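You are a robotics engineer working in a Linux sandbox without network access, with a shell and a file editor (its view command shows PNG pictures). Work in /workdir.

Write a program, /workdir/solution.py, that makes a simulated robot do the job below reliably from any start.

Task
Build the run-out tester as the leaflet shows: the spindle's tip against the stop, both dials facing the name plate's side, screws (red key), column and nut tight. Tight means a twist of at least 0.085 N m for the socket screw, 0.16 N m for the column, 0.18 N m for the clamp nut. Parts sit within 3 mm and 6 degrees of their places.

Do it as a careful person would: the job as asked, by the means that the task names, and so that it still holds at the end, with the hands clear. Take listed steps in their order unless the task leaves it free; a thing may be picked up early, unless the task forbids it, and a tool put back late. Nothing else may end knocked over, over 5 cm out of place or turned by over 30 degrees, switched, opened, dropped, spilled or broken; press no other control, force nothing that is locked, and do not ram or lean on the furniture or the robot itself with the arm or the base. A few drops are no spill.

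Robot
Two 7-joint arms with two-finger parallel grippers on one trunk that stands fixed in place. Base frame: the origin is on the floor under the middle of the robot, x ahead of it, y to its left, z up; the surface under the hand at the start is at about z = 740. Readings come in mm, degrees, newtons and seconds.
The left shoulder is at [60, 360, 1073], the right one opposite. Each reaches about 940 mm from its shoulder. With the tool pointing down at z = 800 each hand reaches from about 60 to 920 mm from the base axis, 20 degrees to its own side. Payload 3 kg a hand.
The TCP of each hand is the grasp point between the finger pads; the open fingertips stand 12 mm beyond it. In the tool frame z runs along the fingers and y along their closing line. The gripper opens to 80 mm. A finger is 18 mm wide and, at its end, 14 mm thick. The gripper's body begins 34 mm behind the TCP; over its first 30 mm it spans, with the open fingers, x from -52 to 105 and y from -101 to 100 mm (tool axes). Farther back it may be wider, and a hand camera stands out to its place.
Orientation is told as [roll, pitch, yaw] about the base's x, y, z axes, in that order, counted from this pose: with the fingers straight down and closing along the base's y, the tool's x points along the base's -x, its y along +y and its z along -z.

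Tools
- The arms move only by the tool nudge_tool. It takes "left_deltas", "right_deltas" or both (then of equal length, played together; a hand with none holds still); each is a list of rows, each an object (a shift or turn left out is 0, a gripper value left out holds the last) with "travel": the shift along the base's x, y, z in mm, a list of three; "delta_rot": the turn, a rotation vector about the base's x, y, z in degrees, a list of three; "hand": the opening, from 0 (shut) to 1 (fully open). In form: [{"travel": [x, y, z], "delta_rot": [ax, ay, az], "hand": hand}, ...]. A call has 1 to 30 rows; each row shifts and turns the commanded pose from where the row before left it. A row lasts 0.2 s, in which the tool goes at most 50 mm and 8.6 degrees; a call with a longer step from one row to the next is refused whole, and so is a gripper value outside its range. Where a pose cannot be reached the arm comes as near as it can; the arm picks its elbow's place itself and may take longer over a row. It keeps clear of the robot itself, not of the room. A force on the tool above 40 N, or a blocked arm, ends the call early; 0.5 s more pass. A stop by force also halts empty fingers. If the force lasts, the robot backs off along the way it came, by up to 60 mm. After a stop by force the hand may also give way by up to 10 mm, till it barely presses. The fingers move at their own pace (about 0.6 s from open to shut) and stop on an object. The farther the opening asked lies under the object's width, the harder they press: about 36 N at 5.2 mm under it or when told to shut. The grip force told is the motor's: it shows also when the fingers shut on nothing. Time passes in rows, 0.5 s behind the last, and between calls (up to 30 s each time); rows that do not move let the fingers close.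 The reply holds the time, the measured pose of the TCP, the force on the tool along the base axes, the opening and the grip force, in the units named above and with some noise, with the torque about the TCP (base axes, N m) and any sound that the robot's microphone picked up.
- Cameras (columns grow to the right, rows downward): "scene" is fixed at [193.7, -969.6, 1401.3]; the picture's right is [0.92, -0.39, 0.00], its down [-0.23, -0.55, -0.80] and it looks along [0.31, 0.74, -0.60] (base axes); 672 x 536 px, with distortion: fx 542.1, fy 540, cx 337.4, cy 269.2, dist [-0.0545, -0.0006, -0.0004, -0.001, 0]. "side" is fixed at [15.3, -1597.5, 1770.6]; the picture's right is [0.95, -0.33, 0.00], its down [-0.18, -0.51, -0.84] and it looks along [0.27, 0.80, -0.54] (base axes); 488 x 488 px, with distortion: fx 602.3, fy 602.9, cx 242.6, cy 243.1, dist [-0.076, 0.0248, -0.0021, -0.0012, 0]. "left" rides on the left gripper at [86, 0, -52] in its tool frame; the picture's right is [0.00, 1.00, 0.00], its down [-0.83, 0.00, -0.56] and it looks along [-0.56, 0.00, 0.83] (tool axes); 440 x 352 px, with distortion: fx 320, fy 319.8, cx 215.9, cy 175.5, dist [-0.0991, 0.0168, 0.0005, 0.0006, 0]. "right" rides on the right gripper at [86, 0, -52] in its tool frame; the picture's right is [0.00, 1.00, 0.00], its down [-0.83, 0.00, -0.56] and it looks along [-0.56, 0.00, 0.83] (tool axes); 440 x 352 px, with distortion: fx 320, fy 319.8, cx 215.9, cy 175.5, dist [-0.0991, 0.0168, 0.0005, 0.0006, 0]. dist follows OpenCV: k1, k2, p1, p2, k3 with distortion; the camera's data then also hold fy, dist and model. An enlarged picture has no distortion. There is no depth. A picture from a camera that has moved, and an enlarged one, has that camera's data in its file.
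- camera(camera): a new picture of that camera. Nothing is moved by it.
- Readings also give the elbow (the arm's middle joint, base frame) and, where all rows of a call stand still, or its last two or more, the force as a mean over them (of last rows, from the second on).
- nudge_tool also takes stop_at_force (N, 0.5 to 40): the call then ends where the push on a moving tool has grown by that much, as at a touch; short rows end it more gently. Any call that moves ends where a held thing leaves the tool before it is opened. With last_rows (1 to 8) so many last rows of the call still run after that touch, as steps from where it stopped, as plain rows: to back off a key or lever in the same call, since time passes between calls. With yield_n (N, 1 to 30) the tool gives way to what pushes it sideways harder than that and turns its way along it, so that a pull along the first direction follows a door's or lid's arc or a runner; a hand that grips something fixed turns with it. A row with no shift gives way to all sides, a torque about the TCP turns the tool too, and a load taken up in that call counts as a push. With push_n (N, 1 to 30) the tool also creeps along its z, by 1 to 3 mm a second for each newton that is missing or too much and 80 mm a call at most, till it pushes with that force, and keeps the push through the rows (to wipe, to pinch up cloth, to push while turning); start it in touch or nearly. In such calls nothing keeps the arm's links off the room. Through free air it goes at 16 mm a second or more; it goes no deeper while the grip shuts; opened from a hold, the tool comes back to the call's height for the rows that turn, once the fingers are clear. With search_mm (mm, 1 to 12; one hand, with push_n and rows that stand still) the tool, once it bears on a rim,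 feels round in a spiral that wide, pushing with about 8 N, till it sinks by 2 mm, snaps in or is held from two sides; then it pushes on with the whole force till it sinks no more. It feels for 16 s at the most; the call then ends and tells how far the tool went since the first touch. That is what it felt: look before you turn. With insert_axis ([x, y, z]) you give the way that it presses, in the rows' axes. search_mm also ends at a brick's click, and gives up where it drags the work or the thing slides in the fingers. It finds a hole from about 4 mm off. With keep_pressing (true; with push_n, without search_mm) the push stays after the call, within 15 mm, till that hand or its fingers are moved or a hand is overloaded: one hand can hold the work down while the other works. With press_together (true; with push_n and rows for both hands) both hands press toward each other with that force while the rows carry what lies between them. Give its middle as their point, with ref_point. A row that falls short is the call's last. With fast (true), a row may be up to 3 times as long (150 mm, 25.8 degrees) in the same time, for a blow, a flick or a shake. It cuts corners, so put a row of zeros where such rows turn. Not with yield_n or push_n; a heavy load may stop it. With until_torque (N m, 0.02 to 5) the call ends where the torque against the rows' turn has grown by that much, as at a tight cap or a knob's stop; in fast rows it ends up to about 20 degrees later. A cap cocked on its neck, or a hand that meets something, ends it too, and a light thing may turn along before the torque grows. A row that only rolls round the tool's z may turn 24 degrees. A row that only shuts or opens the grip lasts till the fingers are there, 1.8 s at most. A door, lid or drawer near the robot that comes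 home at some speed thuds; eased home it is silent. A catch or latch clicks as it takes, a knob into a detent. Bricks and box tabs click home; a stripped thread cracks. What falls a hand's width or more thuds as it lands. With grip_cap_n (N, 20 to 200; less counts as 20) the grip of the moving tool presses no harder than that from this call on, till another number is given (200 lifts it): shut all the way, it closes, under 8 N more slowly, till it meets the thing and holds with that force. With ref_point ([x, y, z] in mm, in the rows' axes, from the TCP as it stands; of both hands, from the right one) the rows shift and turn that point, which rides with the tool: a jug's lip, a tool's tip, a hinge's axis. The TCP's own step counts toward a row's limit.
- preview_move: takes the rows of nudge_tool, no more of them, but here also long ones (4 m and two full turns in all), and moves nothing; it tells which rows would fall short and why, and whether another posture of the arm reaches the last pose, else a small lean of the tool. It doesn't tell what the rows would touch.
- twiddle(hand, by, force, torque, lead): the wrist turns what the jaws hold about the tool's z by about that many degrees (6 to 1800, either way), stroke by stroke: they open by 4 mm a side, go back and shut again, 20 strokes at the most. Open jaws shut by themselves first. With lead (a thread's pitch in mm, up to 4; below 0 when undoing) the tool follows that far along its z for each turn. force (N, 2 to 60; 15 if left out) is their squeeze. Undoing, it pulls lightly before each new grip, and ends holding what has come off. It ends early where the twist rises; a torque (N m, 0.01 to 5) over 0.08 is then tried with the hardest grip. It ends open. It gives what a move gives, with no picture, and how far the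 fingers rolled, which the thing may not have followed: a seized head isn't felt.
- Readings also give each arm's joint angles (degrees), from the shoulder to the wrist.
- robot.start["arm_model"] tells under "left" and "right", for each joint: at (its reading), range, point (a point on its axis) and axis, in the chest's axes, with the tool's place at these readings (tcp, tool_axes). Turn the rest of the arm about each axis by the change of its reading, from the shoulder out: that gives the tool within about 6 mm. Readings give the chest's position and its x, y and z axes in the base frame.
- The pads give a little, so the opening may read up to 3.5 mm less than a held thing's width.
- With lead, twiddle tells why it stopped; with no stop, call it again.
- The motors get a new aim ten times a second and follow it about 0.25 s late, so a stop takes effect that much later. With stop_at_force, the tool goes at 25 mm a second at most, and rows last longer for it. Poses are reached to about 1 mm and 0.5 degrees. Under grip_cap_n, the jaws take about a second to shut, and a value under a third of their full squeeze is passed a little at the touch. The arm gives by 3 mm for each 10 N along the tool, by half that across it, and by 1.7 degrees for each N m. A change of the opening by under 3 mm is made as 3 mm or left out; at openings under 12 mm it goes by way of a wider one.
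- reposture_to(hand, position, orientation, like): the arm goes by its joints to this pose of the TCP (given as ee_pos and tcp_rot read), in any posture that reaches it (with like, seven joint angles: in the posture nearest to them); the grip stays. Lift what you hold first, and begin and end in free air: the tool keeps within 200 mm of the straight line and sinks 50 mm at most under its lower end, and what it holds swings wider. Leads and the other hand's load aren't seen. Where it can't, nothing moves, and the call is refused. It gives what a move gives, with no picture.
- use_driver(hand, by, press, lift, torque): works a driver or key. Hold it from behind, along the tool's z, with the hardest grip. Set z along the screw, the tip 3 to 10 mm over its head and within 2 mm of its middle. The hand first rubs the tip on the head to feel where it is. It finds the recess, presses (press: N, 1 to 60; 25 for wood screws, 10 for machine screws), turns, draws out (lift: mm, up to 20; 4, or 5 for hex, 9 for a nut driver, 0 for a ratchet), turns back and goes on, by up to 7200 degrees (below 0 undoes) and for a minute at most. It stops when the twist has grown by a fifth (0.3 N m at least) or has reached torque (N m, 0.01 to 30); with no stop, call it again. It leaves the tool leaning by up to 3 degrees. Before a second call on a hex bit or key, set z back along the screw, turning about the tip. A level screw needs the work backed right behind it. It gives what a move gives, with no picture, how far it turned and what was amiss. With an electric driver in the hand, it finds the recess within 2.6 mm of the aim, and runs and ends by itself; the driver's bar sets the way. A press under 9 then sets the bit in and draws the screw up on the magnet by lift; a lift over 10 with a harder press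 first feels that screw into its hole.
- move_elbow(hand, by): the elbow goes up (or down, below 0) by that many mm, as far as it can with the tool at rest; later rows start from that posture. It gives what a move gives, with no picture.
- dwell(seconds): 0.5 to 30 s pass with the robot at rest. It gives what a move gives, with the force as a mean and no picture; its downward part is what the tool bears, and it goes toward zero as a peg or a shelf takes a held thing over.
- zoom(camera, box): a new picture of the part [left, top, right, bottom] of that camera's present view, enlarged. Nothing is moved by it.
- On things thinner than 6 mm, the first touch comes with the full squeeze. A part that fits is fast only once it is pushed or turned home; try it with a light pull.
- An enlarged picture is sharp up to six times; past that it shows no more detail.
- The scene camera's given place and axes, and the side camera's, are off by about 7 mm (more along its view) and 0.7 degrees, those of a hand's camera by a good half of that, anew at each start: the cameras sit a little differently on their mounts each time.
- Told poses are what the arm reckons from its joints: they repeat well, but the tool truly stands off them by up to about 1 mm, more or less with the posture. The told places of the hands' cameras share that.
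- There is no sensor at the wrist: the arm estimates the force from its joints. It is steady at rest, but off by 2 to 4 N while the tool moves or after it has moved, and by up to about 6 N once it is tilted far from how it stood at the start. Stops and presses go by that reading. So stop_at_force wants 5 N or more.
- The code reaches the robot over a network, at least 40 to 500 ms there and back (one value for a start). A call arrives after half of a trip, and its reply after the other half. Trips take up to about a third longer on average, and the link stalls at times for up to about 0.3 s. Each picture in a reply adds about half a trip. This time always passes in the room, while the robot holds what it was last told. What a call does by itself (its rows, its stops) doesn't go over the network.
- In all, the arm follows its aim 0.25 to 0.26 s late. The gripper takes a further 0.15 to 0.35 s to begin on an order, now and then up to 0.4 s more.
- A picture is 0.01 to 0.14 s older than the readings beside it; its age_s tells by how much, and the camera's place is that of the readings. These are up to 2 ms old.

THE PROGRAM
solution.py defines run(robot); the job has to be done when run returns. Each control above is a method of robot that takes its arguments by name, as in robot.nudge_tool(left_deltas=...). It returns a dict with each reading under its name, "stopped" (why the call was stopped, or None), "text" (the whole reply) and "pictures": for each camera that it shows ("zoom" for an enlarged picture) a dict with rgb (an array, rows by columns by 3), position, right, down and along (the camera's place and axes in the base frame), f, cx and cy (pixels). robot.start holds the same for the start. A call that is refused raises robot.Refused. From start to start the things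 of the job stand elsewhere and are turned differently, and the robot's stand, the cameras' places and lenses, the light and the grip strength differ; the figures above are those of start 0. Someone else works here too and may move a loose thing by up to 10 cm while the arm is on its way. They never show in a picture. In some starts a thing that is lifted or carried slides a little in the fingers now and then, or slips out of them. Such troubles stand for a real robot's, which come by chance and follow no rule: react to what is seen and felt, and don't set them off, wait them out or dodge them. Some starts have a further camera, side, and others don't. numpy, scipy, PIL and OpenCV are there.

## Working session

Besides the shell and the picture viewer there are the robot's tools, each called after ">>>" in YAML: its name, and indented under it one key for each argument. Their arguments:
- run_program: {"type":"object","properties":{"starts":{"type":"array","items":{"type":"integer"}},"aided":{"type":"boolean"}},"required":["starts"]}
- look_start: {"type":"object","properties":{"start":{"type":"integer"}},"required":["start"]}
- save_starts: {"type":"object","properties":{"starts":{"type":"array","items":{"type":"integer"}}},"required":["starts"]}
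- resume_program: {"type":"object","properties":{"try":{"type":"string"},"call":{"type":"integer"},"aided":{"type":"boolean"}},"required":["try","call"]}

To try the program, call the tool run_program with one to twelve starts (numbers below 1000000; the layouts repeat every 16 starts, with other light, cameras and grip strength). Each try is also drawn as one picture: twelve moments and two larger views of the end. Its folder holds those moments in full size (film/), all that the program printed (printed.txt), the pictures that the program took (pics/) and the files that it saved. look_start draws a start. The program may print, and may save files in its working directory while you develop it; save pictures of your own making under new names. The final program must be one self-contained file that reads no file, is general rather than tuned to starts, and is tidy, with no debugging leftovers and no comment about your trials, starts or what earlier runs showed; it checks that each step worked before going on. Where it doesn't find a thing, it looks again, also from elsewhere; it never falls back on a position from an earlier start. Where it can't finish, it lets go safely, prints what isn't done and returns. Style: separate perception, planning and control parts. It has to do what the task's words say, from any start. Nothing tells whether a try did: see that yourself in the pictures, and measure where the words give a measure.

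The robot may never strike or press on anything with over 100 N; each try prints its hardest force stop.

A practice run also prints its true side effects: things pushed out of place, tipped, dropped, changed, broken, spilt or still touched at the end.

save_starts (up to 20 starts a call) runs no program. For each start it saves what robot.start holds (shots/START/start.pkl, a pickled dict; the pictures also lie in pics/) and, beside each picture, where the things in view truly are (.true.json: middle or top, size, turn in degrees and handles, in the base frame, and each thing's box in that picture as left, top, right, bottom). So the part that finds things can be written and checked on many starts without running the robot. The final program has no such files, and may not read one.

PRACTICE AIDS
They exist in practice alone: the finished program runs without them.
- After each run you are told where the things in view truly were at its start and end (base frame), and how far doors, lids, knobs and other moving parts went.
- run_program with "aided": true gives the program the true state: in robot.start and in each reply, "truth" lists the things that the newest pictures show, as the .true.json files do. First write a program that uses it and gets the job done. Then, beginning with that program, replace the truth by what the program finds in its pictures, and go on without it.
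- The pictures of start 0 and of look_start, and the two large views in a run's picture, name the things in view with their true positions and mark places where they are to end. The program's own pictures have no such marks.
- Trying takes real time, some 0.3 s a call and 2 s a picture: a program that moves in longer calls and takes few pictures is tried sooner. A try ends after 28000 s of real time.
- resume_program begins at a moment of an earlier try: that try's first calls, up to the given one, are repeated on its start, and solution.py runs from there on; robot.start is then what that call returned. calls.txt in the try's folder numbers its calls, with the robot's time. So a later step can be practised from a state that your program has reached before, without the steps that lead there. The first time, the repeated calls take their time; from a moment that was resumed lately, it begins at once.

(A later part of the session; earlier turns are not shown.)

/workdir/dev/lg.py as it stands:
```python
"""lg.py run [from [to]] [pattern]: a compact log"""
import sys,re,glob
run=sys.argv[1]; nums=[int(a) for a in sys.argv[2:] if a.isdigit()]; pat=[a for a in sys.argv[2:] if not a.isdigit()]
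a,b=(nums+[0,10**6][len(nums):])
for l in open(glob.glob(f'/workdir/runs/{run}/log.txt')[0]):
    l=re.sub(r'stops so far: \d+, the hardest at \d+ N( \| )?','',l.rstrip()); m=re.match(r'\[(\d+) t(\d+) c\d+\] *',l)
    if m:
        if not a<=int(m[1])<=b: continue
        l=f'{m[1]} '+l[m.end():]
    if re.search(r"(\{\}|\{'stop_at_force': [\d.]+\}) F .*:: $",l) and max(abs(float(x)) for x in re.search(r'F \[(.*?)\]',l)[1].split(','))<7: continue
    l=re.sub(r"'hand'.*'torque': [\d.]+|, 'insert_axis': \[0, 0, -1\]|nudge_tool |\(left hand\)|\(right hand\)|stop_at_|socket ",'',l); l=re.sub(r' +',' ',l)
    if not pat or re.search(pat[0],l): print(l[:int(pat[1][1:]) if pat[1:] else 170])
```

```bash
cd /workdir && cat src/60_grasps.py
```

```text
# ======================================================================================
# Planning: how a part is taken, handed over and put in
# ======================================================================================

STAND_OFF = 45.0            # the straight way into and out of a grasp
FINGER_GAPS = ((6.0, 0.0), (3.5, 0.5), (2.0, 1.3))      # between each open finger and the part, with its cost
PAD_SPOTS = ((0, 3, 0.0), (0, 6, 0.2), (0, 8, 0.6), (0, 9.5, 1.2), (4.5, 7.5, 1.0), (-4.5, 7.5, 1.0))
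HAND_OVER_COST = 3.5
AWKWARD = 7.0               # the cost of laying a part aside above which rougher grasps are weighed too
LIFT = 2.0                  # a part that is laid down is planned that far over the floor, and then felt down
HOVER = 10.0                # how far a part hangs over the first touch while it is looked at


def along_axis(width, *stations):
    """Pinches across a round part, for (place on its axis, cost) pairs."""
    return [((0, 0, z), Y, width, cost) for z, cost in stations]


# Where a part can be pinched: (point, closing line, width, cost).
PINCHES = {
    VEE: [((0, -2, 19), X, 14, 0), ((0, -26, 4.7), X, 14, 1.2), ((0, 0, 24), Y, 30, 0.4), ((0, -11.5, 5), Y, 53, 1.5),
          ((0, 10, 17), Z, 34, 1.2), ((0, -10, 17), Z, 34, 1.2), ((0, -28, 4.7), Z, 9.4, 1.5)],
    SCREW: along_axis(9.9, (19, 0), (20, 0.3)) + along_axis(5.7, (5, 0.2), (3, 0.4)) + [((0, 0, 11), Z, 22, 1.5)],
    KEY: [((0, 0, 104.5), Y, 15, 0), ((0, 0, 70), Y, 5.2, 2), ((0, 0, 70), X, 5.2, 2)],
    ROD: along_axis(8, (86, 0), (70, 0.2), (50, 0.3)),
    STOP: along_axis(12, (41, 0), (28, 0.3)) + along_axis(8, (4, 1)),
    SPINDLE: along_axis(8, *((z, abs(z - 78) / 50) for z in range(36, 101, 8))) + along_axis(11.8, (127, 0.8)),
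    COLUMN: along_axis(18, (62, 0), (66, 0.3), (70, 1), (48, 0.1), (35, 0), (24, 0)) + along_axis(28.6, (6, 1))
    + along_axis(7.6, (84, 2.5)),
    SLEEVE: along_axis(28, (42, 0), (45, 0.3), (25, 0), (11, 0.2)) + [((0, 0, 25), Z, 50, 1.2)],
    ARM: [((0, y, 6), X, 32, abs(y + 30) / 40) for y in (-48, -34, -17, 0)]
    + [((x, -70, 6), Y, 20, 1.5) for x in (-27, 27)] + [((0, y, 6), Z, 12, 1) for y in (-70, -48, -17)],
    WASHER: along_axis(28, (4, 0)) + [((8, 0, 4), Z, 8, 0.6)],
    NUT: along_axis(32.4, (12.5, 0), (15, 0.3)) + along_axis(20, (2.5, 1)) + [((0, 0, 10), Z, 20, 0.8)],
    DIAL: [((0, 0, z), Y, 18.2, 0) for z in (2, 9)] + [((0, 0, 0), turn(Y, a) @ X, 41, 0.3 + abs(a) / 60) for a in (0, 25, -25, 50, -50)]
    + [((0, 0, -37), turn(Z, a) @ X, 8, 0.9) for a in range(0, 180, 15)],
}


@dataclass(eq=False)
class Grasp:
    """A way to hold a part: T is the tool's pose in the part's frame. A family differs only in the way of approach."""
    T: np.ndarray
    width: float
    cost: float
    rough: bool = False
    family: tuple = ()

    @property
    def coaxial(self):
        return self.T[2, 2] < -0.9985 and np.hypot(*self.T[:2, 3]) < 2.5


@lru_cache(maxsize=None)
def grasps(kind):
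    """The grasps that a kind's pinches allow, from all sides."""
    found = []
    for point, closing, width, cost in PINCHES[kind]:
        angles = range(0, 360, 15) if not kind.round or point[0] else (0,) if closing is Z else range(0, 181, 15)
        for angle, side in itertools.product(angles, (1, -1)):
            approach = turn(closing, angle) @ frame(closing, -Z)[:, 0]
            R = frame(approach, np.cross(side * closing, approach))
            found += [Grasp(pose(point - R @ (x, 0, z), R), width, cost + extra + 0.15 * (angle % 90 != 0),
                            family=(point, width, x, z)) for x, z, extra in PAD_SPOTS]
    return found


def rough_grasps(part, square, heights):
    """Grasps from above in which the part may turn as the jaws shut: good enough to lift it out of a corner.

    Their yaws count from square; the fingertips go down to these shares of the part's height."""
    found, skin, radius = [], apply(part.T, part.shape.skin), part.shape.radius
    bulk = apply(part.T, part.shape.spots[0].mean(0))
    offsets = np.arange(-radius - 3, radius + 4, 1.5 if radius < 15 else 6)
    for yaw, pitch, offset, height in itertools.product(range(0, 360, 15), (0, 15, -15, 30, -30), offsets, heights):
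        R = tool_rotation(square + yaw, pitch)
        T = pose(part.centre + offset * unit(R[:, 0] * (1, 1, 0)), R)
        T[2, 3] += skin[:, 2].min() + 0.5 + height * np.ptp(skin[:, 2]) - apply(T, hand_shape(10).corners)[:, 2].min()
        between = apply(inverse(T), skin)
        between = between[(np.abs(between[:, 0]) < 9.5) & (between[:, 2] < 12.5)]
        inner = between[(np.abs(between[:, 0]) < 7.5) & (between[:, 2] < 9.5)]
        if len(inner) and np.ptp(inner[:, 0]) > 4 and np.ptp(between[:, 1]) < 62:
            width = np.ptp(between[:, 1])
            wedge = np.clip(width - np.ptp(inner[:, 1]) - 1, 0, 4)
            T = T @ pose(Y * (between[:, 1].min() + between[:, 1].max()) / 2)
            lever = np.linalg.norm((T[:3, 3] - bulk)[:2])
            found.append(Grasp(inverse(part.T) @ T, np.ceil(width), 1 + (3 * lever + width) / radius + 2 * height + wedge, True))
    return found


@lru_cache(maxsize=None)
def way_is_free(kind, grasp, finger_gap):
    """Whether the open fingers get in and out past the part itself, and only the pads touch it when they shut."""
    skin, hand = apply(inverse(grasp.T), kind.shape.skin), hand_shape(grasp.width + 2 * finger_gap)
    return (grasp.rough or hand_shape(grasp.width + 2).distance(skin).min() > 0.3) and \
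        all(hand.distance(skin + d * Z).min() > 0.6 * min(finger_gap, 3.5) for d in (0, 8, 18, 30, STAND_OFF))


def same_poses(kind, T, step=15):
    """The poses that a part cannot tell from T; those of a round part include the ones with a level y axis."""
    if not kind.round:
        return kind.likenesses(T)
    level = lambda P: pose(P[:3, 3], frame(P[:3, 2], Z if abs(P[2, 2]) < 0.99 else X))
    return [level(P) @ spin(Z, angle) for P in kind.likenesses(T) for angle in range(0, 360, step)]


@dataclass(eq=False)
class Contact:
    """An arm's tool at a part, with the opening at which it comes or goes and its posture."""
    arm: object
    grasp: Grasp
    part_pose: np.ndarray
    opening: float
    posture: np.ndarray
    cost: float

    @property
    def T(self):
        return self.part_pose @ self.grasp.T


@dataclass
class Plan:
    """Take, give and receive (None without a hand-over), and put."""
    cost: float
    take: Contact
    put: Contact
    give: Contact = None
    receive: Contact = None


@dataclass
class Push:
    """An arm's shut fingers come in, and then go by run_up to the tool pose T."""
    cost: float
    arm: object
    posture: np.ndarray
    T: np.ndarray
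    run_up: np.ndarray

    @property
    def start(self):
        return shifted(self.T, -self.run_up)


def touching(point, way, R):
    """The tool pose, turned as R, at which the shut fingertips push on a point along a way."""
    corners = hand_shape(0).corners
    tips = corners[corners[:, 2] > 0] @ R.T
    return pose(point - tips[tips @ way > (tips @ way).max() - 0.3].mean(0), R)


@dataclass
class Strokes:
    """An arm turns a part by span degrees at a time, from a pose and posture on; helper: where the other hand is."""
    cost: float
    arm: object
    posture: np.ndarray
    start: np.ndarray
    span: float
    helper: Push


def shunning(shunned, arm, T):
    """The cost of trying again what has failed."""
    return sum(5.0 for other, S in shunned if other is arm and (np.array(gap(S, T)) < (12, 25)).all())


class Site:
    """The ways in which the hands can get at a part in any of some poses. They are worked out when asked for.

    With entry, the part is let down that far into its place, and the camera should see the mouth at a slant."""

    def __init__(self, kind, ways, poses, things, entry=None, shunned=()):
        self.kind, self.poses, self.entry, self.shunned = kind, poses, entry, shunned
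        self.rise = 20 if entry is None else entry + HOVER
        self.room = Room([thing for thing in things if thing.kind.colour != SOFT])
        self.soft = Room([thing for thing in things if thing.kind.colour == SOFT])
        downward = -np.array(poses)[:, 2, :3] @ np.array([grasp.T[:3, 2] for grasp in ways]).T
        lean = np.degrees(np.arccos(np.clip(downward.T, -1, 1)))
        bounds = np.where(lean < 66, (0.5 if entry is None else 1.6) * (lean / 30) ** 2, np.inf)
        if entry is not None:
            self.mouths = np.array([kind.shape.foot(P) for P in poses]) + entry * Z
            cameras = np.array([(grasp.T @ CAMERA_IN_TOOL)[:, 3] for grasp in ways])
            eyes = np.einsum("pij,wj->wpi", np.array(poses)[:, :3], cameras) + self.rise * Z
            slant = np.degrees(np.arcsin(unit(eyes - self.mouths)[..., 2]))
            bounds += (np.maximum(40 - slant, 0) / 14) ** 2 + (np.maximum(slant - 65, 0) / 10) ** 2
        self.bounds = dict(zip(ways, bounds))
        self.least = {grasp: bounds.min() for grasp, bounds in self.bounds.items()}
        self.fit = lru_cache(maxsize=None)(self.fit)
        self.best = lru_cache(maxsize=None)(self.best)

    def fit(self, grasp, p):
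        """The cost of the tightness round a grasp at the pose number p, and the best opening there."""
        T = self.poses[p] @ grasp.T
        best = np.inf, None
        for finger_gap, cost in FINGER_GAPS:
            hand = hand_shape(grasp.width + 2 * finger_gap)
            if cost < best[0] and self.room.around(hand, T, 1) > -0.5 and way_is_free(self.kind, grasp, finger_gap):
                free = 5.0
                for step in [shifted(T, Z * z) for z in (4, 15, *range(30, int(self.rise), 20))] + \
                            [backed(T, d) for d in (12, 25, STAND_OFF)]:
                    free = min(free, self.room.around(hand, step, 5)) if free > 0.5 else free
                if free > 0.5:
                    cost += 0.12 * (5 - free) ** 2 + (self.soft.items != [] and self.soft.around(hand, T, 1) < 0)
                    best = min(best, (cost, grasp.width + 2 * finger_gap))
        if best[1] and self.entry is not None and \
                self.room.hides(self.mouths[p] + 2 * Z, apply(T, CAMERA_IN_TOOL[:3, 3]) + self.rise * Z):
            return best[0] + 3, best[1]
        return best

    def best(self, grasp, arm):
        """The best contact of an arm by a grasp, or None."""
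        best, bounds = None, self.bounds[grasp]
        for p in np.argsort(bounds):
            if bounds[p] + 0.15 >= (best.cost if best else np.inf):
                break
            T = self.poses[p] @ grasp.T
            cost, opening = self.fit(grasp, p)
            cost += bounds[p] + shunning(self.shunned, arm, T)
            if cost < (best.cost if best else np.inf):
                q = self.room.posture(arm.chain, T)
                if q is not None and cost + arm.chain.strain(q) < (best.cost if best else np.inf):
                    best = Contact(arm, grasp, self.poses[p], opening, q, cost + arm.chain.strain(q))
        return best


class Planner:
    """Finds the cheapest way to bring a part to one of some poses."""

    def __init__(self, world, arms):
        self.world, self.arms = world, arms
        self.shunned = []       # pairs of an arm and a tool pose that have failed

    def plan(self, part, goals, entry, coaxial=False):
        """The best plan, or None. coaxial: the tool has to be in line with the part when it is put in."""
        takes = Site(part.kind, grasps(part.kind), same_poses(part.kind, part.T), self.world.things(part), shunned=self.shunned)
        puts = self.puts(part, goals, entry, coaxial)
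        best = self.direct(takes, puts)
        if best is None or best.cost > HAND_OVER_COST + 1:
            limit = best.cost if best else np.inf
            best = self.handed(self.contacts(takes, 0.8, limit), puts, limit) or best
        return best

    def pass_on(self, arm, goals, entry, coaxial):
        """A plan in which an arm hands the part that it holds to the other, or None."""
        held = Contact(arm, arm.grasp, arm.load.T, arm.pinch + 7, arm.joints, 0)
        return self.handed([(0, held)], self.puts(arm.load, goals, entry, coaxial), np.inf)

    def puts(self, part, goals, entry, coaxial):
        ways = [grasp for grasp in grasps(part.kind) if grasp.coaxial or not coaxial]
        return Site(part.kind, ways, goals, self.world.things(part), entry, self.shunned)

    def aside(self, part):
        """A plan to lay a part down in the open, or None."""
        kind, things = part.kind, self.world.things(part)
        places = resting_places(self.world, part, at_rest(kind, part.T[:3, :3]), LIFT)
        square = heading(min(self.world.boards, key=part.distance_to).T[:3, 0])
        exact = [Grasp(inverse(part.T) @ P @ grasp.T, grasp.width, grasp.cost)
                 for P in same_poses(kind, part.T) for grasp in grasps(kind) if (P @ grasp.T)[2, 2] < -0.7]
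        best = None
        for heights in ((), (0,), (0.4, 0.5, 0.6, 0.7)):
            if places and (best is None or best.cost > AWKWARD):
                ways = rough_grasps(part, square, heights) if heights else exact
                sites = [Site(kind, ways, poses, things, shunned=self.shunned) for poses in ([part.T], places) if ways]
                best = sites and self.direct(*sites, best.cost if best else np.inf) or best
        return best

    def put(self, arm, goals, entry=None):
        """The best contact at one of some poses for the part that an arm holds, or None."""
        part, grasp = arm.load, arm.grasp
        return Site(part.kind, [grasp], goals, self.world.things(part), entry, self.shunned).best(grasp, arm) if goals else None

    def strokes(self, part, thread, helper=None):
        """The best strokes to screw a part down from above, while the other hand is at the push helper; or None."""
        things, hand, step = self.world.things(part), hand_shape(thread.opening), 7.5
        room = Room(things) if helper is None else \
            Room(things + [Thing(hand_kind(0), helper.T)], helper.arm.chain.links(helper.posture))
        arms = [arm for arm in self.arms if helper is None or arm is not helper.arm]
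        needed = 2 if helper is None else 4
        tools = [pose(apply(part.T, thread.grip_height * Z), tool_rotation(-step * k)) for k in range(round(360 / step))]
        free = [all(room.around(hand, shifted(T, z * Z), 5) > needed for z in (-thread.length, 0, 15)) for T in tools]
        options = []
        for arm, first in itertools.product(arms, range(1, len(tools))[::2]):
            way_in = helper is None or all(room.around(hand, shifted(tools[first], z * Z)) > 12 for z in (STAND_OFF, 90, 140))
            q = start = room.posture(arm.chain, tools[first]) if free[first - 1] and free[first] and way_in else None
            strain = 0.0
            for count in range(1, 17 if q is not None else 0):
                k = (first + count) % len(tools)
                q = arm.chain.trace(q, [tools[k]]) if free[k] else None
                if q is None or arm.chain.margin(q)[6] < 12:
                    break
                strain = max(strain, arm.chain.strain(q), arm.chain.strain(start))
                options.append(Strokes(strain - count * step / 40, arm, start, tools[first], count * step, helper))
        return min((option for option in options if option.span >= 40), key=lambda option: option.cost, default=None)

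    def steadied_strokes(self, nut, thread, gauge_seat):
        """The best strokes for the nut while the other hand's fingertips bar the gauge arm from turning along; or None."""
        B, level = self.world.base.T, Thing(ARM, self.world.base.T @ gauge_seat.T)
        room = Room(self.world.things(gauge_seat.part) + [level])
        touches = [touching(apply(level.T, ARM_FLANK), B[:3, 0], B[:3, :3] @ tool_rotation(yaw + half, -lean if half == 0 else lean))
                   for yaw in range(0, 91, 15) for lean in (52, 62, 72, 82) for half in (0, 180)]
        pushes = self.pushes(room, touches, B[:3, 0], 7, lambda T: 0)
        options = filter(None, (self.strokes(nut, thread, push) for push in pushes if push.cost < 5))
        return min(options, key=lambda option: option.cost + option.helper.cost, default=None)

    def spindle_push(self, seat):
        """The best push on the spindle's thick end that ends with the spindle home; or None."""
        B = self.world.base.T
        end = apply(B @ seat.T, seat.kind.shape.corners[:, 2].max() * Z)
        touches = [touching(end, -B[:3, 0], B[:3, :3] @ turn(Y, lean) @ tool_rotation(yaw)) for yaw in (0, 180) for lean in (0, 15, 30, 42)]
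        return next(iter(self.pushes(Room(self.world.things(seat.part)), touches, -B[:3, 0], 9, lambda T: angle_between(T[:3, 2], -Z) / 60)), None)

    def pushes(self, room, touches, way, run_up, cost):
        """The pushes along a way that have room and are in reach, from some tool poses with their costs; the best first."""
        found = []
        for T in touches:
            start = shifted(T, -run_up * way)
            if all(room.around(hand_shape(0), backed(start, d), 5) > 3 for d in (0, 12, 25, STAND_OFF)) and \
                    room.around(hand_shape(0), shifted(T, -2 * way), 2) > 1:
                for arm in self.arms:
                    q = room.posture(arm.chain, start)
                    if q is not None and room.posture(arm.chain, backed(start, STAND_OFF)) is not None:
                        found.append(Push(cost(T) + arm.chain.strain(q) + shunning(self.shunned, arm, T), arm, q, T, run_up * way))
        return sorted(found, key=lambda push: push.cost)

    def overreach(self, contact):
        """The cost of reaching over to the other arm's side."""
        return max(0.0, -contact.T[1, 3] * np.sign(contact.arm.chain.points[1, 1]) + 60) / 150

    def direct(self, takes, puts, limit=np.inf):
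        """The best plan in which one hand takes and puts the part that costs less than limit, or None."""
        bound = lambda grasp: 1.5 * grasp.cost + takes.least[grasp] + puts.least[grasp]
        best = None
        for grasp in sorted(puts.least, key=bound):
            if bound(grasp) + 0.3 >= limit:
                break
            for arm in self.arms:
                take = takes.best(grasp, arm)
                put = take and puts.best(grasp, arm)
                if put:
                    cost = 1.5 * grasp.cost + take.cost + put.cost + self.overreach(take)
                    if cost < limit:
                        limit, best = cost, Plan(cost, take, put)
        return best

    def contacts(self, site, weight, limit):
        """The best few contacts of each family at a site, with their costs; the grasp's own counts by weight."""
        bound = lambda grasp: weight * grasp.cost + site.least[grasp]
        found, taken = [], Counter()
        for grasp in sorted(site.least, key=bound):
            if bound(grasp) + HAND_OVER_COST >= limit:
                break
            if taken[grasp.family] < 8:
                contacts = list(filter(None, (site.best(grasp, arm) for arm in self.arms)))
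                found += [(weight * grasp.cost + contact.cost + self.overreach(contact), contact) for contact in contacts]
                taken[grasp.family] += bool(contacts)
        return found

    def handed(self, takes, site, limit):
        """The best plan with a hand-over from one of the rated contacts takes that costs less than limit, or None."""
        puts = takes and self.contacts(site, 1.2, limit - min(cost for cost, _ in takes))
        if not puts:
            return None
        turns = same_poses(site.kind, np.eye(4), 45)
        tools = np.array([[P @ put.grasp.T for P in turns] for _, put in puts])
        widths = np.array([[put.grasp.width] for _, put in puts])
        costs = np.array([[cost + a + HAND_OVER_COST for a, _ in puts] for cost, _ in takes])
        possible = np.array([tips_apart(take.grasp, tools, widths) & [[put.arm is not take.arm] for _, put in puts]
                             for _, take in takes]) & (costs < limit)[:, :, None]
        choices = np.argwhere(possible)
        best, tried = None, 0
        for t, p, k in choices[np.argsort(costs[choices[:, 0], choices[:, 1]], kind="stable")][:6000]:
            (_, take), (_, put), cost = takes[t], puts[p], costs[t, p]
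            if cost + 0.3 >= limit or tried > (10 if best else 60):
                break
            tightness, opening = hands_apart(take.grasp, put.grasp, tuple(turns[k].ravel()))
            if cost + tightness < limit:
                tried += 1
                meeting = self.meeting(site, take, put, turns[k], opening)
                if meeting and cost + tightness + meeting[0].cost + meeting[1].cost < limit:
                    limit = cost + tightness + meeting[0].cost + meeting[1].cost
                    best = Plan(limit, take, put, *meeting)
        return best

    def meeting(self, site, take, put, P, opening):
        """The two contacts of a hand-over, low over a free spot of the bench; or None."""
        room = site.room
        giver, taker = take.grasp.T[:3, 2], (P @ put.grasp.T)[:3, 2]
        across = -np.sign(take.arm.chain.points[1, 1]) * Y
        level = frame(across, -Z) @ frame(giver - taker, giver + taker).T

        def contacts(point, R):
            T = pose(point, R) @ pose(-take.grasp.T[:3, 3])
            found = []
            for arm, grasp, part_pose, width in ((take.arm, take.grasp, T, take.grasp.width + 7), (put.arm, put.grasp, T @ P, opening)):
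                tool = part_pose @ grasp.T
                free = min(each.around(hand_shape(width), tool, 25) for each in (room, site.soft))
                q = room.posture(arm.chain, tool) if free > 20 else None
                if q is None or room.posture(arm.chain, backed(tool, STAND_OFF)) is None:
                    return None
                found.append(Contact(arm, grasp, part_pose, width, q,
                                     0.5 * arm.chain.strain(q) + 0.4 * max(tool[2, 2] + 0.7, 0)))
            links = [contact.arm.chain.links(contact.posture) for contact in found]
            return found if Room([], links[0]).around_links(links[1]) > 10 else None

        rolls = (0, 30, -30, 60, -60) if angle_between(giver, taker) < 150 else range(0, 360, 45)
        turns = [turn(Z, yaw) @ turn(Y, roll) @ level for yaw in (0, 30, -30) for roll in rolls]
        rated = [(found[0].cost + found[1].cost, R) for R, found in ((R, contacts((480, 0, 980), R)) for R in turns) if found]
        spots = sorted(itertools.product((420, 480, 540), (-180, -90, 0, 90, 180), (860, 900, 940, 980)),
                       key=lambda p: p[2] - min(np.linalg.norm(p[:2] - self.world.base.centre[:2]), 170) + 0.1 * abs(p[1]))
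        for cost, R in sorted(rated, key=lambda entry: entry[0])[:1]:
            for spot in spots:
                found = contacts(spot, R)
                if found and found[0].cost + found[1].cost < cost + 0.4:
                    return found
        return None


def tips_apart(giver, tools, widths):
    """A quick test of many tool poses on a part: whether their fingertips stay off those of a hand that holds it."""
    T = inverse(giver.T) @ tools
    apart = T[..., 2, 2] < 0.55
    for x, side, out, z in itertools.product((-6.5, 0, 6.5), (-1, 1), (1, 12), (12, 2)):
        p = T[..., :3, 3] + x * T[..., :3, 0] + (side * (widths / 2 + out))[..., None] * T[..., :3, 1] + z * T[..., :3, 2]
        apart &= (np.abs(p[..., 0]) > 10.5) | (p[..., 2] > 13) | (np.abs(np.abs(p[..., 1]) - giver.width / 2 - 7) > 9)
    return apart


@lru_cache(maxsize=None)
def hands_apart(giver, taker, likeness):
    """The cost of the tightness between two hands on one part, and the opening for the one that takes it."""
    T = inverse(giver.T) @ np.reshape(likeness, (4, 4)) @ taker.T
    if T[2, 2] > 0.55:
        return np.inf, None
    high = shifted(np.eye(4), 2 * TABLE_Z * Z)
    for finger_gap, cost in FINGER_GAPS[:2]:
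        free = 6.0
        moves = [(giver.width, taker.width + 2 * finger_gap, backed(T, d)) for d in (0, 10, 22, STAND_OFF)]
        moves += [(giver.width + 7, taker.width, shifted(T, d * Z)) for d in (0, 10, 22, STAND_OFF)]
        for giver_opening, taker_opening, P in moves:
            if free > 2.4:
                free = min(free, hand_room(round(giver_opening)).around(hand_shape(taker_opening), high @ P, 6))
        if free > 2.4:
            return cost + 0.15 * (6 - free) ** 2, taker.width + 2 * finger_gap
    return np.inf, None


@lru_cache(maxsize=None)
def hand_room(opening):
    """The room round a hand that stands far above the bench."""
    return Room([Thing(hand_kind(opening), pose(2 * TABLE_Z * Z))])
```

```bash
cd /workdir && python dev/lg.py 036_start69 209 282 | grep -v "refit\|reposture_to\|'fast': True} F" | cut -c1-200 | head -60; cat src/45_socket.py
```

```text
215 confirm key True 1.15 None [353.2, 292.3, 806.0] z[-0.0, -0.0, 1.0] yaw-93
215 plan key 2.4 r w15 o27 lean0 c0.0 G[0.0, 0.0, 108.0] | r w15 o27 lean0 c0.0 G[0.0, 0.0, 108.0]
221 sight 1.00 [-0.6 0.2 1.1] 0.5
224 gripped w 14.3 missed [0.6 0.6 0.2] F [ 2. -1.3 1.6]
226 in_hand 0.60 [0.3, 0.0, -0.0] [-0.2 -0.9 -0. ]
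232 in_hand 0.59 [-0.3, -0.0, 0.7] [-0.1 0. 0.1]
233 0.193 [ 0.01 0.02 -0.28] 15 tip in tool [ -0.3 0.4 108.3]
235 0.194 [0.22 0.18 0.11] 12 tip in tool [ -0.4 0.3 108.3]
235 found [355.5 80.4 778. ] [ 0.2 0.3 -0.2]
237 r 11 {'force': 6.0} F [0.6, -2.4, 2.1] Tz 0.02 w 14.3 z 886.1 yaw 131 :: stopped in row 9 : FORCE;
237 felt [ 0.4 0.3 106.9] [ 0.6 -2.4 2.1]
239 0.186 [ 0.89 -0.14 1.06] 15 tip in tool [ 0.6 1.5 106.9]
240 FAIL the screw is not where it was
246 in_hand 0.57 [-0.5, -0.0, 1.0] [ 0.5 -0.6 0.1]
247 0.193 [-0.02 -0.04 -0.35] 15 tip in tool [ -0.3 0.4 107.9]
249 0.183 [-0.29 -0.25 -0.25] 12 tip in tool [ -0.4 1.3 107.9]
249 found [355.5 80. 778.3] [-0.4 -0.3 -0.1]
251 r 11 {'force': 6.0} F [0.4, 0.1, 2.6] Tz 0.15 w 14.3 z 886.1 yaw 131 :: stopped in row 8 : FORCE;
251 felt [ 0.3 1.3 106.6] [0.4 0.1 2.6]
253 0.185 [ 0.32 -0.06 -0.65] 15 tip in tool [ 0.9 1. 106.6]
255 enter True (0, 0) z777.7 q7 -187.0 tip [0.9, 0.2, -2.1] tool [0.4, 0.9] lag [-1.0, -0.2, -0.3] F [0.5, -1.8, 4.6] Tz 0.13
256 turn 12 {'until_torque': 0.3, 'fast': True} None q7 99.2 Tz 0.08 F [-0.1 -1.6 4.4] w 14.3 tip [355.8 81. 774.5] False []
259 0.183 [ 0.51 -0.13 -0.75] 18 tip in tool [ 0.3 1.2 106.6]
261 r 3 {} F [1.7, -3.9, 5.9] Tz 0.18 w 14.3 z 881.3 yaw -102 ::
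261 enter True (0, 0) z776.9 q7 -193.7 tip [1.1, -0.1, -2.2] tool [0.1, 1.1] lag [-0.4, -0.1, -0.0] F [1.7, -3.9, 5.9] Tz 0.18
262 turn 13 {'until_torque': 0.3, 'fast': True} None q7 98.0 Tz -0.06 F [-0.8 0.1 0.1] w 14.3 tip [356.5 80.9 773.7] False []
265 0.175 [ 0.02 -0.01 -2.44] 15 tip in tool [ 0.1 0.8 106.6]
267 enter True (0, 0) z774.5 q7 -194.1 tip [0.6, 0.1, -0.6] tool [0.2, 0.6] lag [-0.8, -0.3, -2.0] F [0.7, -1.8, 5.1] Tz 0.29
268 turn 13 {'until_torque': 0.3, 'fast': True} None q7 98.9 Tz -0.13 F [ 0.3 -0.8 5.4] w 14.3 tip [356.1 81. 772.9] False []
271 0.169 [-0.44 0.17 0.1 ] 18 tip in tool [ -0.3 -0.1 106.6]
273 r 3 {} F [2.4, 0.0, 7.3] Tz -0.02 w 14.3 z 879.6 yaw -162 ::
273 enter True (0, 0) z774.6 q7 -138.9 tip [0.2, 0.4, -1.5] tool [0.3, -0.3] lag [-0.5, -0.3, -1.6] F [2.4, 0.0, 7.3] Tz -0.02
274 turn 11 {'until_torque': 0.3, 'fast': True} None q7 97.7 Tz -0.06 F [-0.5 -1.3 5.1] w 14.3 tip [355.6 79.8 772.3] False []
277 0.180 [ 0.22 -0.09 0.26] 15 tip in tool [ -0.4 1.1 106.6]
279 enter True (0, 0) z774.8 q7 -138.4 tip [0.3, -0.4, -2.5] tool [0.1, 0.5] lag [-0.6, -0.0, -0.6] F [-1.5, 0.5, 3.6] Tz 0.15
280 turn 11 {'until_torque': 0.3, 'fast': True} None q7 95.9 Tz 0.07 F [-0.7 1.1 2.4] w 14.3 tip [356. 80.6 771.7] False []
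 File "solution.py", line 3454, in run
 try: main(job)
 ~~~~^^^^^
 File "solution.py", line 3492, in main
 job.stow_key()
 ~~~~~~~~~~~~^^
 File "solution.py", line 3384, in g
 try: r=f(self,*a,**k)
 ~^^^^^^^^^^^^^
 File "solution.py", line 3278, in stow_key
 self.fitter.stow(self.key)
 ~~~~~~~~~~~~~~~~^^^^^^^^^^
 File "solution.py", line 2967, in stow
 contact = self.bring(key, board, [T], KEY_BLOCK_HEIGHT)
 File "solution.py", line 2895, in bring
 arm = self.handler.fetch(part, places(), entry, coaxial)
 File "solution.py", line 2750, in fetch
 plan = self.uncover(part, goals, entry, coaxial)
 File "solution.py", line 2758, in uncover
 self.eyes.locate(part)
 ~~~~~~~~~~~~~~~~^^^^^^
 File "solution.py", line 2543, in locate
 raise Failure(f"the {part.kind.name} was not found")
<run_path>.Failure: the key was not found
# ======================================================================================
# Perception: the socket in a screw's head
# ======================================================================================

SOCKET_FLAT = 2.7       # from the socket's middle to its flats
COUNTERSINK = 1.2       # how far its rim lies under the head's top
SOCKET_SEEN = 0.11      # the least rating of a socket


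def socket_in(view, near):
    """Where a view shows a dark hexagon on the level of a point near it: its rating, its middle and the heading of a flat."""
    x, y = np.meshgrid(*[np.arange(-80, 81) / 10] * 2)
    plane = near + np.dstack([x, y, 0 * x])
    shade = cv2.remap(view.tones.mean(axis=2), view.project(plane).astype(np.float32), None, cv2.INTER_LINEAR)
    inner, rated = np.s_[40:-40, 40:-40], []
    for angle in range(0, 60, 3):
        beyond = np.max([plane[inner] @ way - near @ way for way in (turn(Z, angle + k) @ X for k in range(0, 360, 60))], axis=0) - SOCKET_FLAT
        rim = beyond * np.exp(-(beyond / 0.3) ** 2) / (beyond + SOCKET_FLAT).clip(1)
        _, score, _, (column, row) = cv2.minMaxLoc(cv2.filter2D(np.log(shade), -1, rim / np.abs(rim).sum())[inner])
        rated.append((score, plane[inner][row, column], angle))
    return max(rated, key=lambda entry: entry[0])
```

```bash
cd /workdir && cat src/40_search.py | sed -n 95,360p
```

```text
def ground_layers(views, z, res):
    """The views redrawn on a level over the whole bench and blended, with the pose of the middle cell."""
    T = pose((600, 0, z))
    patches = [Patch(view, view.colours(), view.silhouette(view.hands, 14), T, res, (int(750 / res), int(1000 / res)))
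               for view in views]
    weights = [patch.valid * np.float32(view.scale(T[:3, 3]) ** 2) for patch, view in zip(patches, views)]
    return (sum(p.layers * w for p, w in zip(patches, weights)) + 0.25e-6) / (sum(weights) + 1e-6), T


def find_fixture(kind, views, z, yaws, taken=()):
    """A large thing that stands flat at height z, away from those taken; or None."""
    res, reach = 4.0, np.array([110, 170])
    layers, middle = ground_layers(views, z, res)
    looks = Looks(kind, 2000 * Z, 12.0, ceiling=50 if kind is LEAFLET else 15)
    x, y = np.meshgrid(*(middle[i, 3] + res * np.arange(-n, n + 1) for i, n in enumerate(reach)))
    free = np.all([np.hypot(x - other.T[0, 3], y - other.T[1, 3]) > 150 for other in taken], axis=0)
    slide, rough = sliding(layers, reach), []
    for yaw in yaws:
        R = turn(Z, yaw)
        scores = free * slide(*looks.cells(lambda p: (p @ R.T)[:, :2] / res), looks.weights)
        k = np.unravel_index(scores.argmax(), scores.shape)
        rough.append((scores[k], pose((x[k], y[k], z), R)))
    things = [Thing(kind, T, score) for score, T in distinct(rough, kind, 3, 25, 20) if score > 0.5]
    for thing in things:
        fit([thing], views, (14, 9, 6), taken, [lying_flat(thing.T)], stride=2)
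        thing.score += np.mean([m.residuals(thing.T)[1].mean() for m in (Matches(view, thing, 5, taken) for view in views)
                                if m.count >= 20] or [0])
    return max(things, key=lambda thing: thing.score, default=None)


def find_cloth(views, beyond):
    """The blue rag that may lie on the bench beyond some x, as a low heap; or None."""
    res = 6.0
    layers, middle = ground_layers(views, TABLE_Z + 35, res)
    blue = cv2.morphologyEx((layers[DIRECTIONS + BLUE] > 0.5).astype(np.uint8), cv2.MORPH_OPEN, np.ones((7, 7), np.uint8))
    labels = cv2.connectedComponents(blue)[1]
    for label in 1 + np.argsort(-np.bincount(labels.ravel())[1:]):
        spread = res * (np.argwhere(labels == label)[:, ::-1] - np.array(blue.shape[::-1]) // 2) + middle[:2, 3]
        centre = spread.mean(0)
        if centre[0] > beyond and len(spread) * res ** 2 > 8000:
            heap = [np.column_stack([share * (spread - centre), np.full(len(spread), z)]) for share, z in ((1, 0), (0.6, 85))]
            return Thing(Kind("rag", Shape(8, SOFT).solid(np.vstack(heap)), SOFT), pose((*centre, TABLE_Z)))
    return None


def identify(things, kinds, views):
    """Settles which of some oblong things is of which kind, and which way round each lies."""
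    def best_way(thing, kind):
        ways = [Thing(kind, thing.T @ spin(Z, yaw)) for yaw in (0, 180)]
        return max(((edge_score(way, views)[0], way) for way in ways), key=lambda rated: rated[0])

    options = [[best_way(thing, kind) for thing, kind in zip(order, kinds)] for order in itertools.permutations(things)]
    return [way for _, way in max(options, key=lambda option: sum(score for score, _ in option))]


@lru_cache(maxsize=None)
def patterns(kind):
    """The kind's patterns in a patch from all sides: (rotation in the patch's axes, bias, layers, cells, weights)."""
    res, radius = cell_size(kind), kind.shape.radius
    if kind.round:
        tilts = np.radians(np.arange(0, 181, 10))
        eyes = np.column_stack([np.sin(tilts), 0 * tilts, np.cos(tilts)])
    else:
        eyes = directions(170)
    rolls = np.array([turn(Z, a) for a in np.linspace(0, 360, int(np.clip(2.2 * radius / res, 24, 60)), endpoint=False)])
    found = []
    for eye in eyes:
        looks = Looks(kind, kind.shape.centre + 330 * eye, 1.5 * res)
        weights, bias = looks.scaled(kind)
        rotations = rolls @ frame(eye, Z).T

        def project(points):
            q = (points - kind.shape.centre) @ rotations.transpose(0, 2, 1)
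            return q[..., :2] * 330 / (330 - q[..., 2:]) / res

        found += [(R, bias, numbers, cells, weights) for R, numbers, cells in zip(rotations, *looks.cells(project))]
    return found


class Evidence:
    """Some views, and what in them is not explained by the things that are already known."""

    def __init__(self, views, fixtures, known):
        self.views, self.things = views, list(fixtures)
        boards = [thing for thing in fixtures if thing.kind.colour == WOOD]
        self.colours = [view.colours(boards) for view in views]
        self.covered = [view.silhouette(view.hands, 3) for view in views]
        for view, colours in zip(views, self.colours):
            self.discount(view, colours, fixtures)
        for thing in known:
            self.explain(thing)

    @staticmethod
    def discount(view, colours, fixtures):
        """Takes out what only looks like a part: the grey fixtures, the base's dark sides, and holes."""
        colours[view.silhouette([thing for thing in fixtures if thing.kind.colour == GREY], 1), LIGHT] = 0.3
        dark = view.silhouette([thing for thing in fixtures if thing.kind.colour == GREY], 2).astype(np.uint8)
        for thing in fixtures:
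            pixels = lambda points: np.rint(view.project(apply(thing.T, points))).astype(np.int32)
            if thing.kind is BASE:
                cv2.fillConvexPoly(dark, pixels(rectangle((-97, 97), (-72, 72), 0)), 0)
            for centre, radius in thing.shape.holes:
                cv2.circle(dark, pixels(centre).tolist(), int(min(radius * view.scale(apply(thing.T, centre)) + 2, 99)), 1, -1)
        colours[dark > 0, DARK] *= 0.3

    def explain(self, thing):
        self.things.append(thing)
        for view, colours in zip(self.views, self.colours):
            colours[view.silhouette([thing], 1), :WOOD] *= 0.2

    def places(self, kind, allowed, most):
        """Where blobs of the kind's colour and size lie, the plainest first."""
        size = np.sqrt(usual_looks(kind)[1])
        found = []
        for view, colours, covered in zip(self.views, self.colours, self.covered):
            sigma = float(np.clip(0.3 * size * view.scale(view.on_level([view.c], BOARD_Z)[0]), 1.5, 40))
            image = colours[..., kind.colour] * ~covered
            blobs = cv2.GaussianBlur(image, (0, 0), sigma) - cv2.GaussianBlur(image, (0, 0), 3 * sigma)
            v, u = np.nonzero((blobs == cv2.dilate(blobs, np.ones((int(2 * sigma) | 1,) * 2, np.uint8))) & (blobs > 0.05))
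            if len(u):
                points = view.on_level(np.column_stack([u, v]), BOARD_Z + (100 if kind is KEY else 8))
                keep = allowed(points)
                found += zip(blobs[v, u][keep], points[keep])
        merged = []
        for strength, point in sorted(found, key=lambda f: -f[0]):
            near = [m for m in merged if np.linalg.norm(m[1] / m[0] - point) < 0.45 * kind.shape.radius + 6]
            if near:
                near[0][:] = near[0][0] + strength, near[0][1] + strength * point
            else:
                merged.append([strength, strength * point])
        return [total / strength for strength, total in sorted(merged, key=lambda m: -m[0])[:most]]

    def patch(self, number, point, res, half):
        """A view's patch that faces its camera; what stands in front of the point's level is blanked out."""
        view = self.views[number]
        patch = Patch(view, self.colours[number], self.covered[number], pose(point, frame(view.eye - point, X)), res, half)
        sight = patch.points.reshape(-1, 3) - view.eye
        level = view.eye + sight * ((point[2] + 4 - view.eye[2]) / np.minimum(sight[:, 2:], -1e-3))
        patch.blank(~view.sees(level, self.things).reshape(patch.valid.shape))
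        return patch

    def guesses(self, kind, point):
        """Rough rated poses of a thing near a point: its patterns are slid over each view, and the views vote."""
        res, shape = cell_size(kind), kind.shape
        reach = 2 * int((0.5 * shape.radius + 14) / res / 2)
        patches = [self.patch(i, point, res, int(shape.radius / res) + reach + 4)
                   for i, view in enumerate(self.views) if view.inside(view.project(point), 3)]
        patches = sorted(patches, key=lambda patch: -patch.valid.mean())[:3]
        if not patches:
            return []
        rotations = np.array([R for R, *_ in patterns(kind)])
        tried = patches[0].T[:3, :3] @ rotations
        signature = lambda R: R[:, :, 2] if kind.round else R.reshape(-1, 9)
        steps = np.arange(-reach, reach + 1, 1.5) * res
        centres = point + np.array(list(itertools.product(steps, steps, steps[::2] * 1.3)))
        centres = centres[(centres[:, 2] > TABLE_Z) & (np.linalg.norm(centres - point, axis=1) < 1.1 * reach * res)]
        votes = []
        for patch in patches:
            slide = sliding(patch.layers, reach, 2)
            scores = np.array([slide(*pattern).ravel() + np.float32(bias) for _, bias, *pattern in patterns(kind)])
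            nearest = cKDTree(signature(patch.T[:3, :3] @ rotations)).query(signature(tried))[1]
            u, v = np.clip(np.rint((patch.cells(centres) + reach) / 2).astype(int), 0, reach).T
            votes.append((scores[nearest], v * (reach + 1) + u))
        hopeful = np.argsort(-sum(scores.max(axis=1) for scores, _ in votes))[:1200]
        lowest = ((shape.corners - shape.centre) @ tried[hopeful, 2].T).min(axis=0)[:, None] + centres[:, 2]
        total = sum(scores[hopeful][:, cell] for scores, cell in votes) / len(votes)
        total -= 0.02 * np.maximum(TABLE_Z - 2 - lowest, 0) + 0.004 * np.maximum(lowest - BOARD_Z - 2, 0)
        best = total.argmax(axis=1)
        rated = [(total[k, best[k]], pose(centres[best[k]], tried[hopeful[k]]) @ pose(-shape.centre))
                 for k in np.argsort(-total.max(axis=1))[:60]]
        return distinct(rated, kind, 7, 4, 17)

    def rate(self, thing, expected=False):
        """How well a thing at its pose explains the views (1 is very well); and how many views' worth show it.

        A pose that shows more of the thing rates higher, unless the thing is expected to be just there."""
        total = shares = 0.0
        for view, colours in zip(self.views, self.colours):
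            matches = Matches(view, thing, 1.0, self.things)
            if matches.count < 4:
                continue
            looks = Looks(thing.kind, apply(inverse(thing.T), view.eye), 1.5 * cell_size(thing.kind))
            weights, bias = looks.scaled(thing.kind, 0.0 if expected else 0.8)
            points = apply(thing.T, looks.points[looks.parts > 0])
            seen = view.sees(points, self.things)
            u, v = np.rint(view.project(points[seen])).astype(int).T
            paint = np.where(looks.parts[looks.parts > 0] == 1, 0.7, 0.1)
            paint[seen] = colours[v, u, looks.colours[seen] - DIRECTIONS]
            upright = np.flatnonzero(np.abs(looks.normals @ thing.T[2, :3]) < 0.1)
            mirrors = upright[looks.colours[upright] == DIRECTIONS + LIGHT]       # they show the bench's colours
            paint[mirrors] = np.maximum(paint[mirrors], 0.55 * (abs(thing.T[2, 2]) > 0.95))
            edges = np.full(len(looks.tangents), 1.6 * matches.residuals(thing.T)[1].mean())
            total += matches.share * (weights @ np.concatenate([edges, paint]) + bias)
            shares += matches.share
        sunk = max([TABLE_Z - apply(thing.T, thing.shape.corners)[:, 2].min()] +
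                   [overlap(thing, other) for other in self.things if other.kind.shape.radius > 100 and not stowed(thing, other)])
        afloat = 0 if expected else min([apply(thing.T, thing.shape.corners)[:, 2].min() - TABLE_Z] +
                                        [-overlap(thing, other) for other in self.things])
        return total / (shares + 1e-9) - 0.08 * max(sunk - 2, 0) - 0.04 * np.clip(afloat - 5, 0, 15), shares

    def settle(self, kind, T, expected=False, doubts=((5, 5, 5), (15, 15, 15))):
        """The rating and the pose of a thing that is fitted from T on."""
        thing = Thing(kind, T)
        fit([thing], self.views, (4, 3, 2, 1.2), self.things, [Prior(T, *doubts)], stride=2)
        score, share = self.rate(thing, expected)
        return score * min(1.0, share / 0.8), thing.T

    def polish(self, kind, score, T):
        """Tries turned copies of a fitted pose, for as long as one of them fits better."""
        middle = pose(kind.shape.centre)
        turns = [spin(axis, a) for axis in ((X, Y) if kind.round else (X, Y, Z)) for a in (-25, 25, 180)]
        turns += [spin(Z, a) for a in (-55, 55, -90, 90, -130, 130) if kind is DIAL]
        while True:
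            best = max((self.settle(kind, T @ middle @ S @ inverse(middle)) for S in turns), key=lambda rated: rated[0])
            if best[0] < score + 0.02:
                return score, kind.likenesses(T)[0]
            score, T = best

    def search(self, kind, allowed, hints=(), most=4):
        """Rated poses of things of a kind, the best first. Hints are poses that are likely."""
        rated = [(score + 0.7, T) for score, T in (self.settle(kind, T, True, PLAY_IN_HOLDER) for T in hints) if score > FOUND]
        if len(rated) < kind.count:
            rough = [guess for point in self.places(kind, allowed, most) for guess in self.guesses(kind, point)]
            fitted = [self.settle(kind, T) for _, T in distinct(rough, kind, 3 * most + 2, 3, 12)]
            apart = distinct(fitted, kind, kind.count + 1, 0.5 * kind.shape.radius, 180)
            rated += [self.polish(kind, *entry) for entry in apart if entry[0] > FOUND - 0.15]
        return rated

    def find(self, things, allowed, hints=lambda kind: (), most=3):
        """Gives poses to as many of the things as it can, to the surest first."""
        for colour in dict.fromkeys(thing.kind.colour for thing in things):
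            for attempt in range(2):
                missing = [thing for thing in things if thing.kind.colour == colour and thing.T is None]
                pool = [(score, kind, T) for kind in dict.fromkeys(thing.kind for thing in missing)
                        for score, T in self.search(kind, allowed, hints(kind), most + kind.count) if score > FOUND]
                if not self.accept(missing, pool):
                    break

    def accept(self, missing, pool):
        """Hands out rated poses, which must not run into each other; tells whether any was taken."""
        taken = False
        while pool:
            score, kind, T = max(pool, key=lambda entry: entry[0] + 0.2 * np.log(entry[1].shape.radius))
            thing = next(thing for thing in missing if thing.kind is kind and thing.T is None)
            thing.T, thing.score, taken = T, score, True
            self.explain(thing)
            wanted = {thing.kind for thing in missing if thing.T is None}
            pool = [(self.rate(Thing(k, P))[0] if overlap(Thing(k, P), thing) > -10 else s, k, P) for s, k, P in pool
                    if k in wanted and overlap(Thing(k, P), thing) < 3]
            pool = [entry for entry in pool if entry[0] > FOUND]
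        return taken


def overlap(thing, other):
    """How deep a thing lies in another."""
    if np.linalg.norm(thing.centre - other.centre) > thing.shape.radius + other.shape.radius:
        return -np.inf
    return -thing.distance_to(other)


def stowed(thing, fixture):
    """Whether a thing stands upright over a fixture, so that it may be in a hole or on a peg."""
    return thing.T[2, 2] > 0.98 and thing.kind not in (VEE, ARM, SPINDLE) and thing.centre[2] > fixture.T[2, 3] + 3
```

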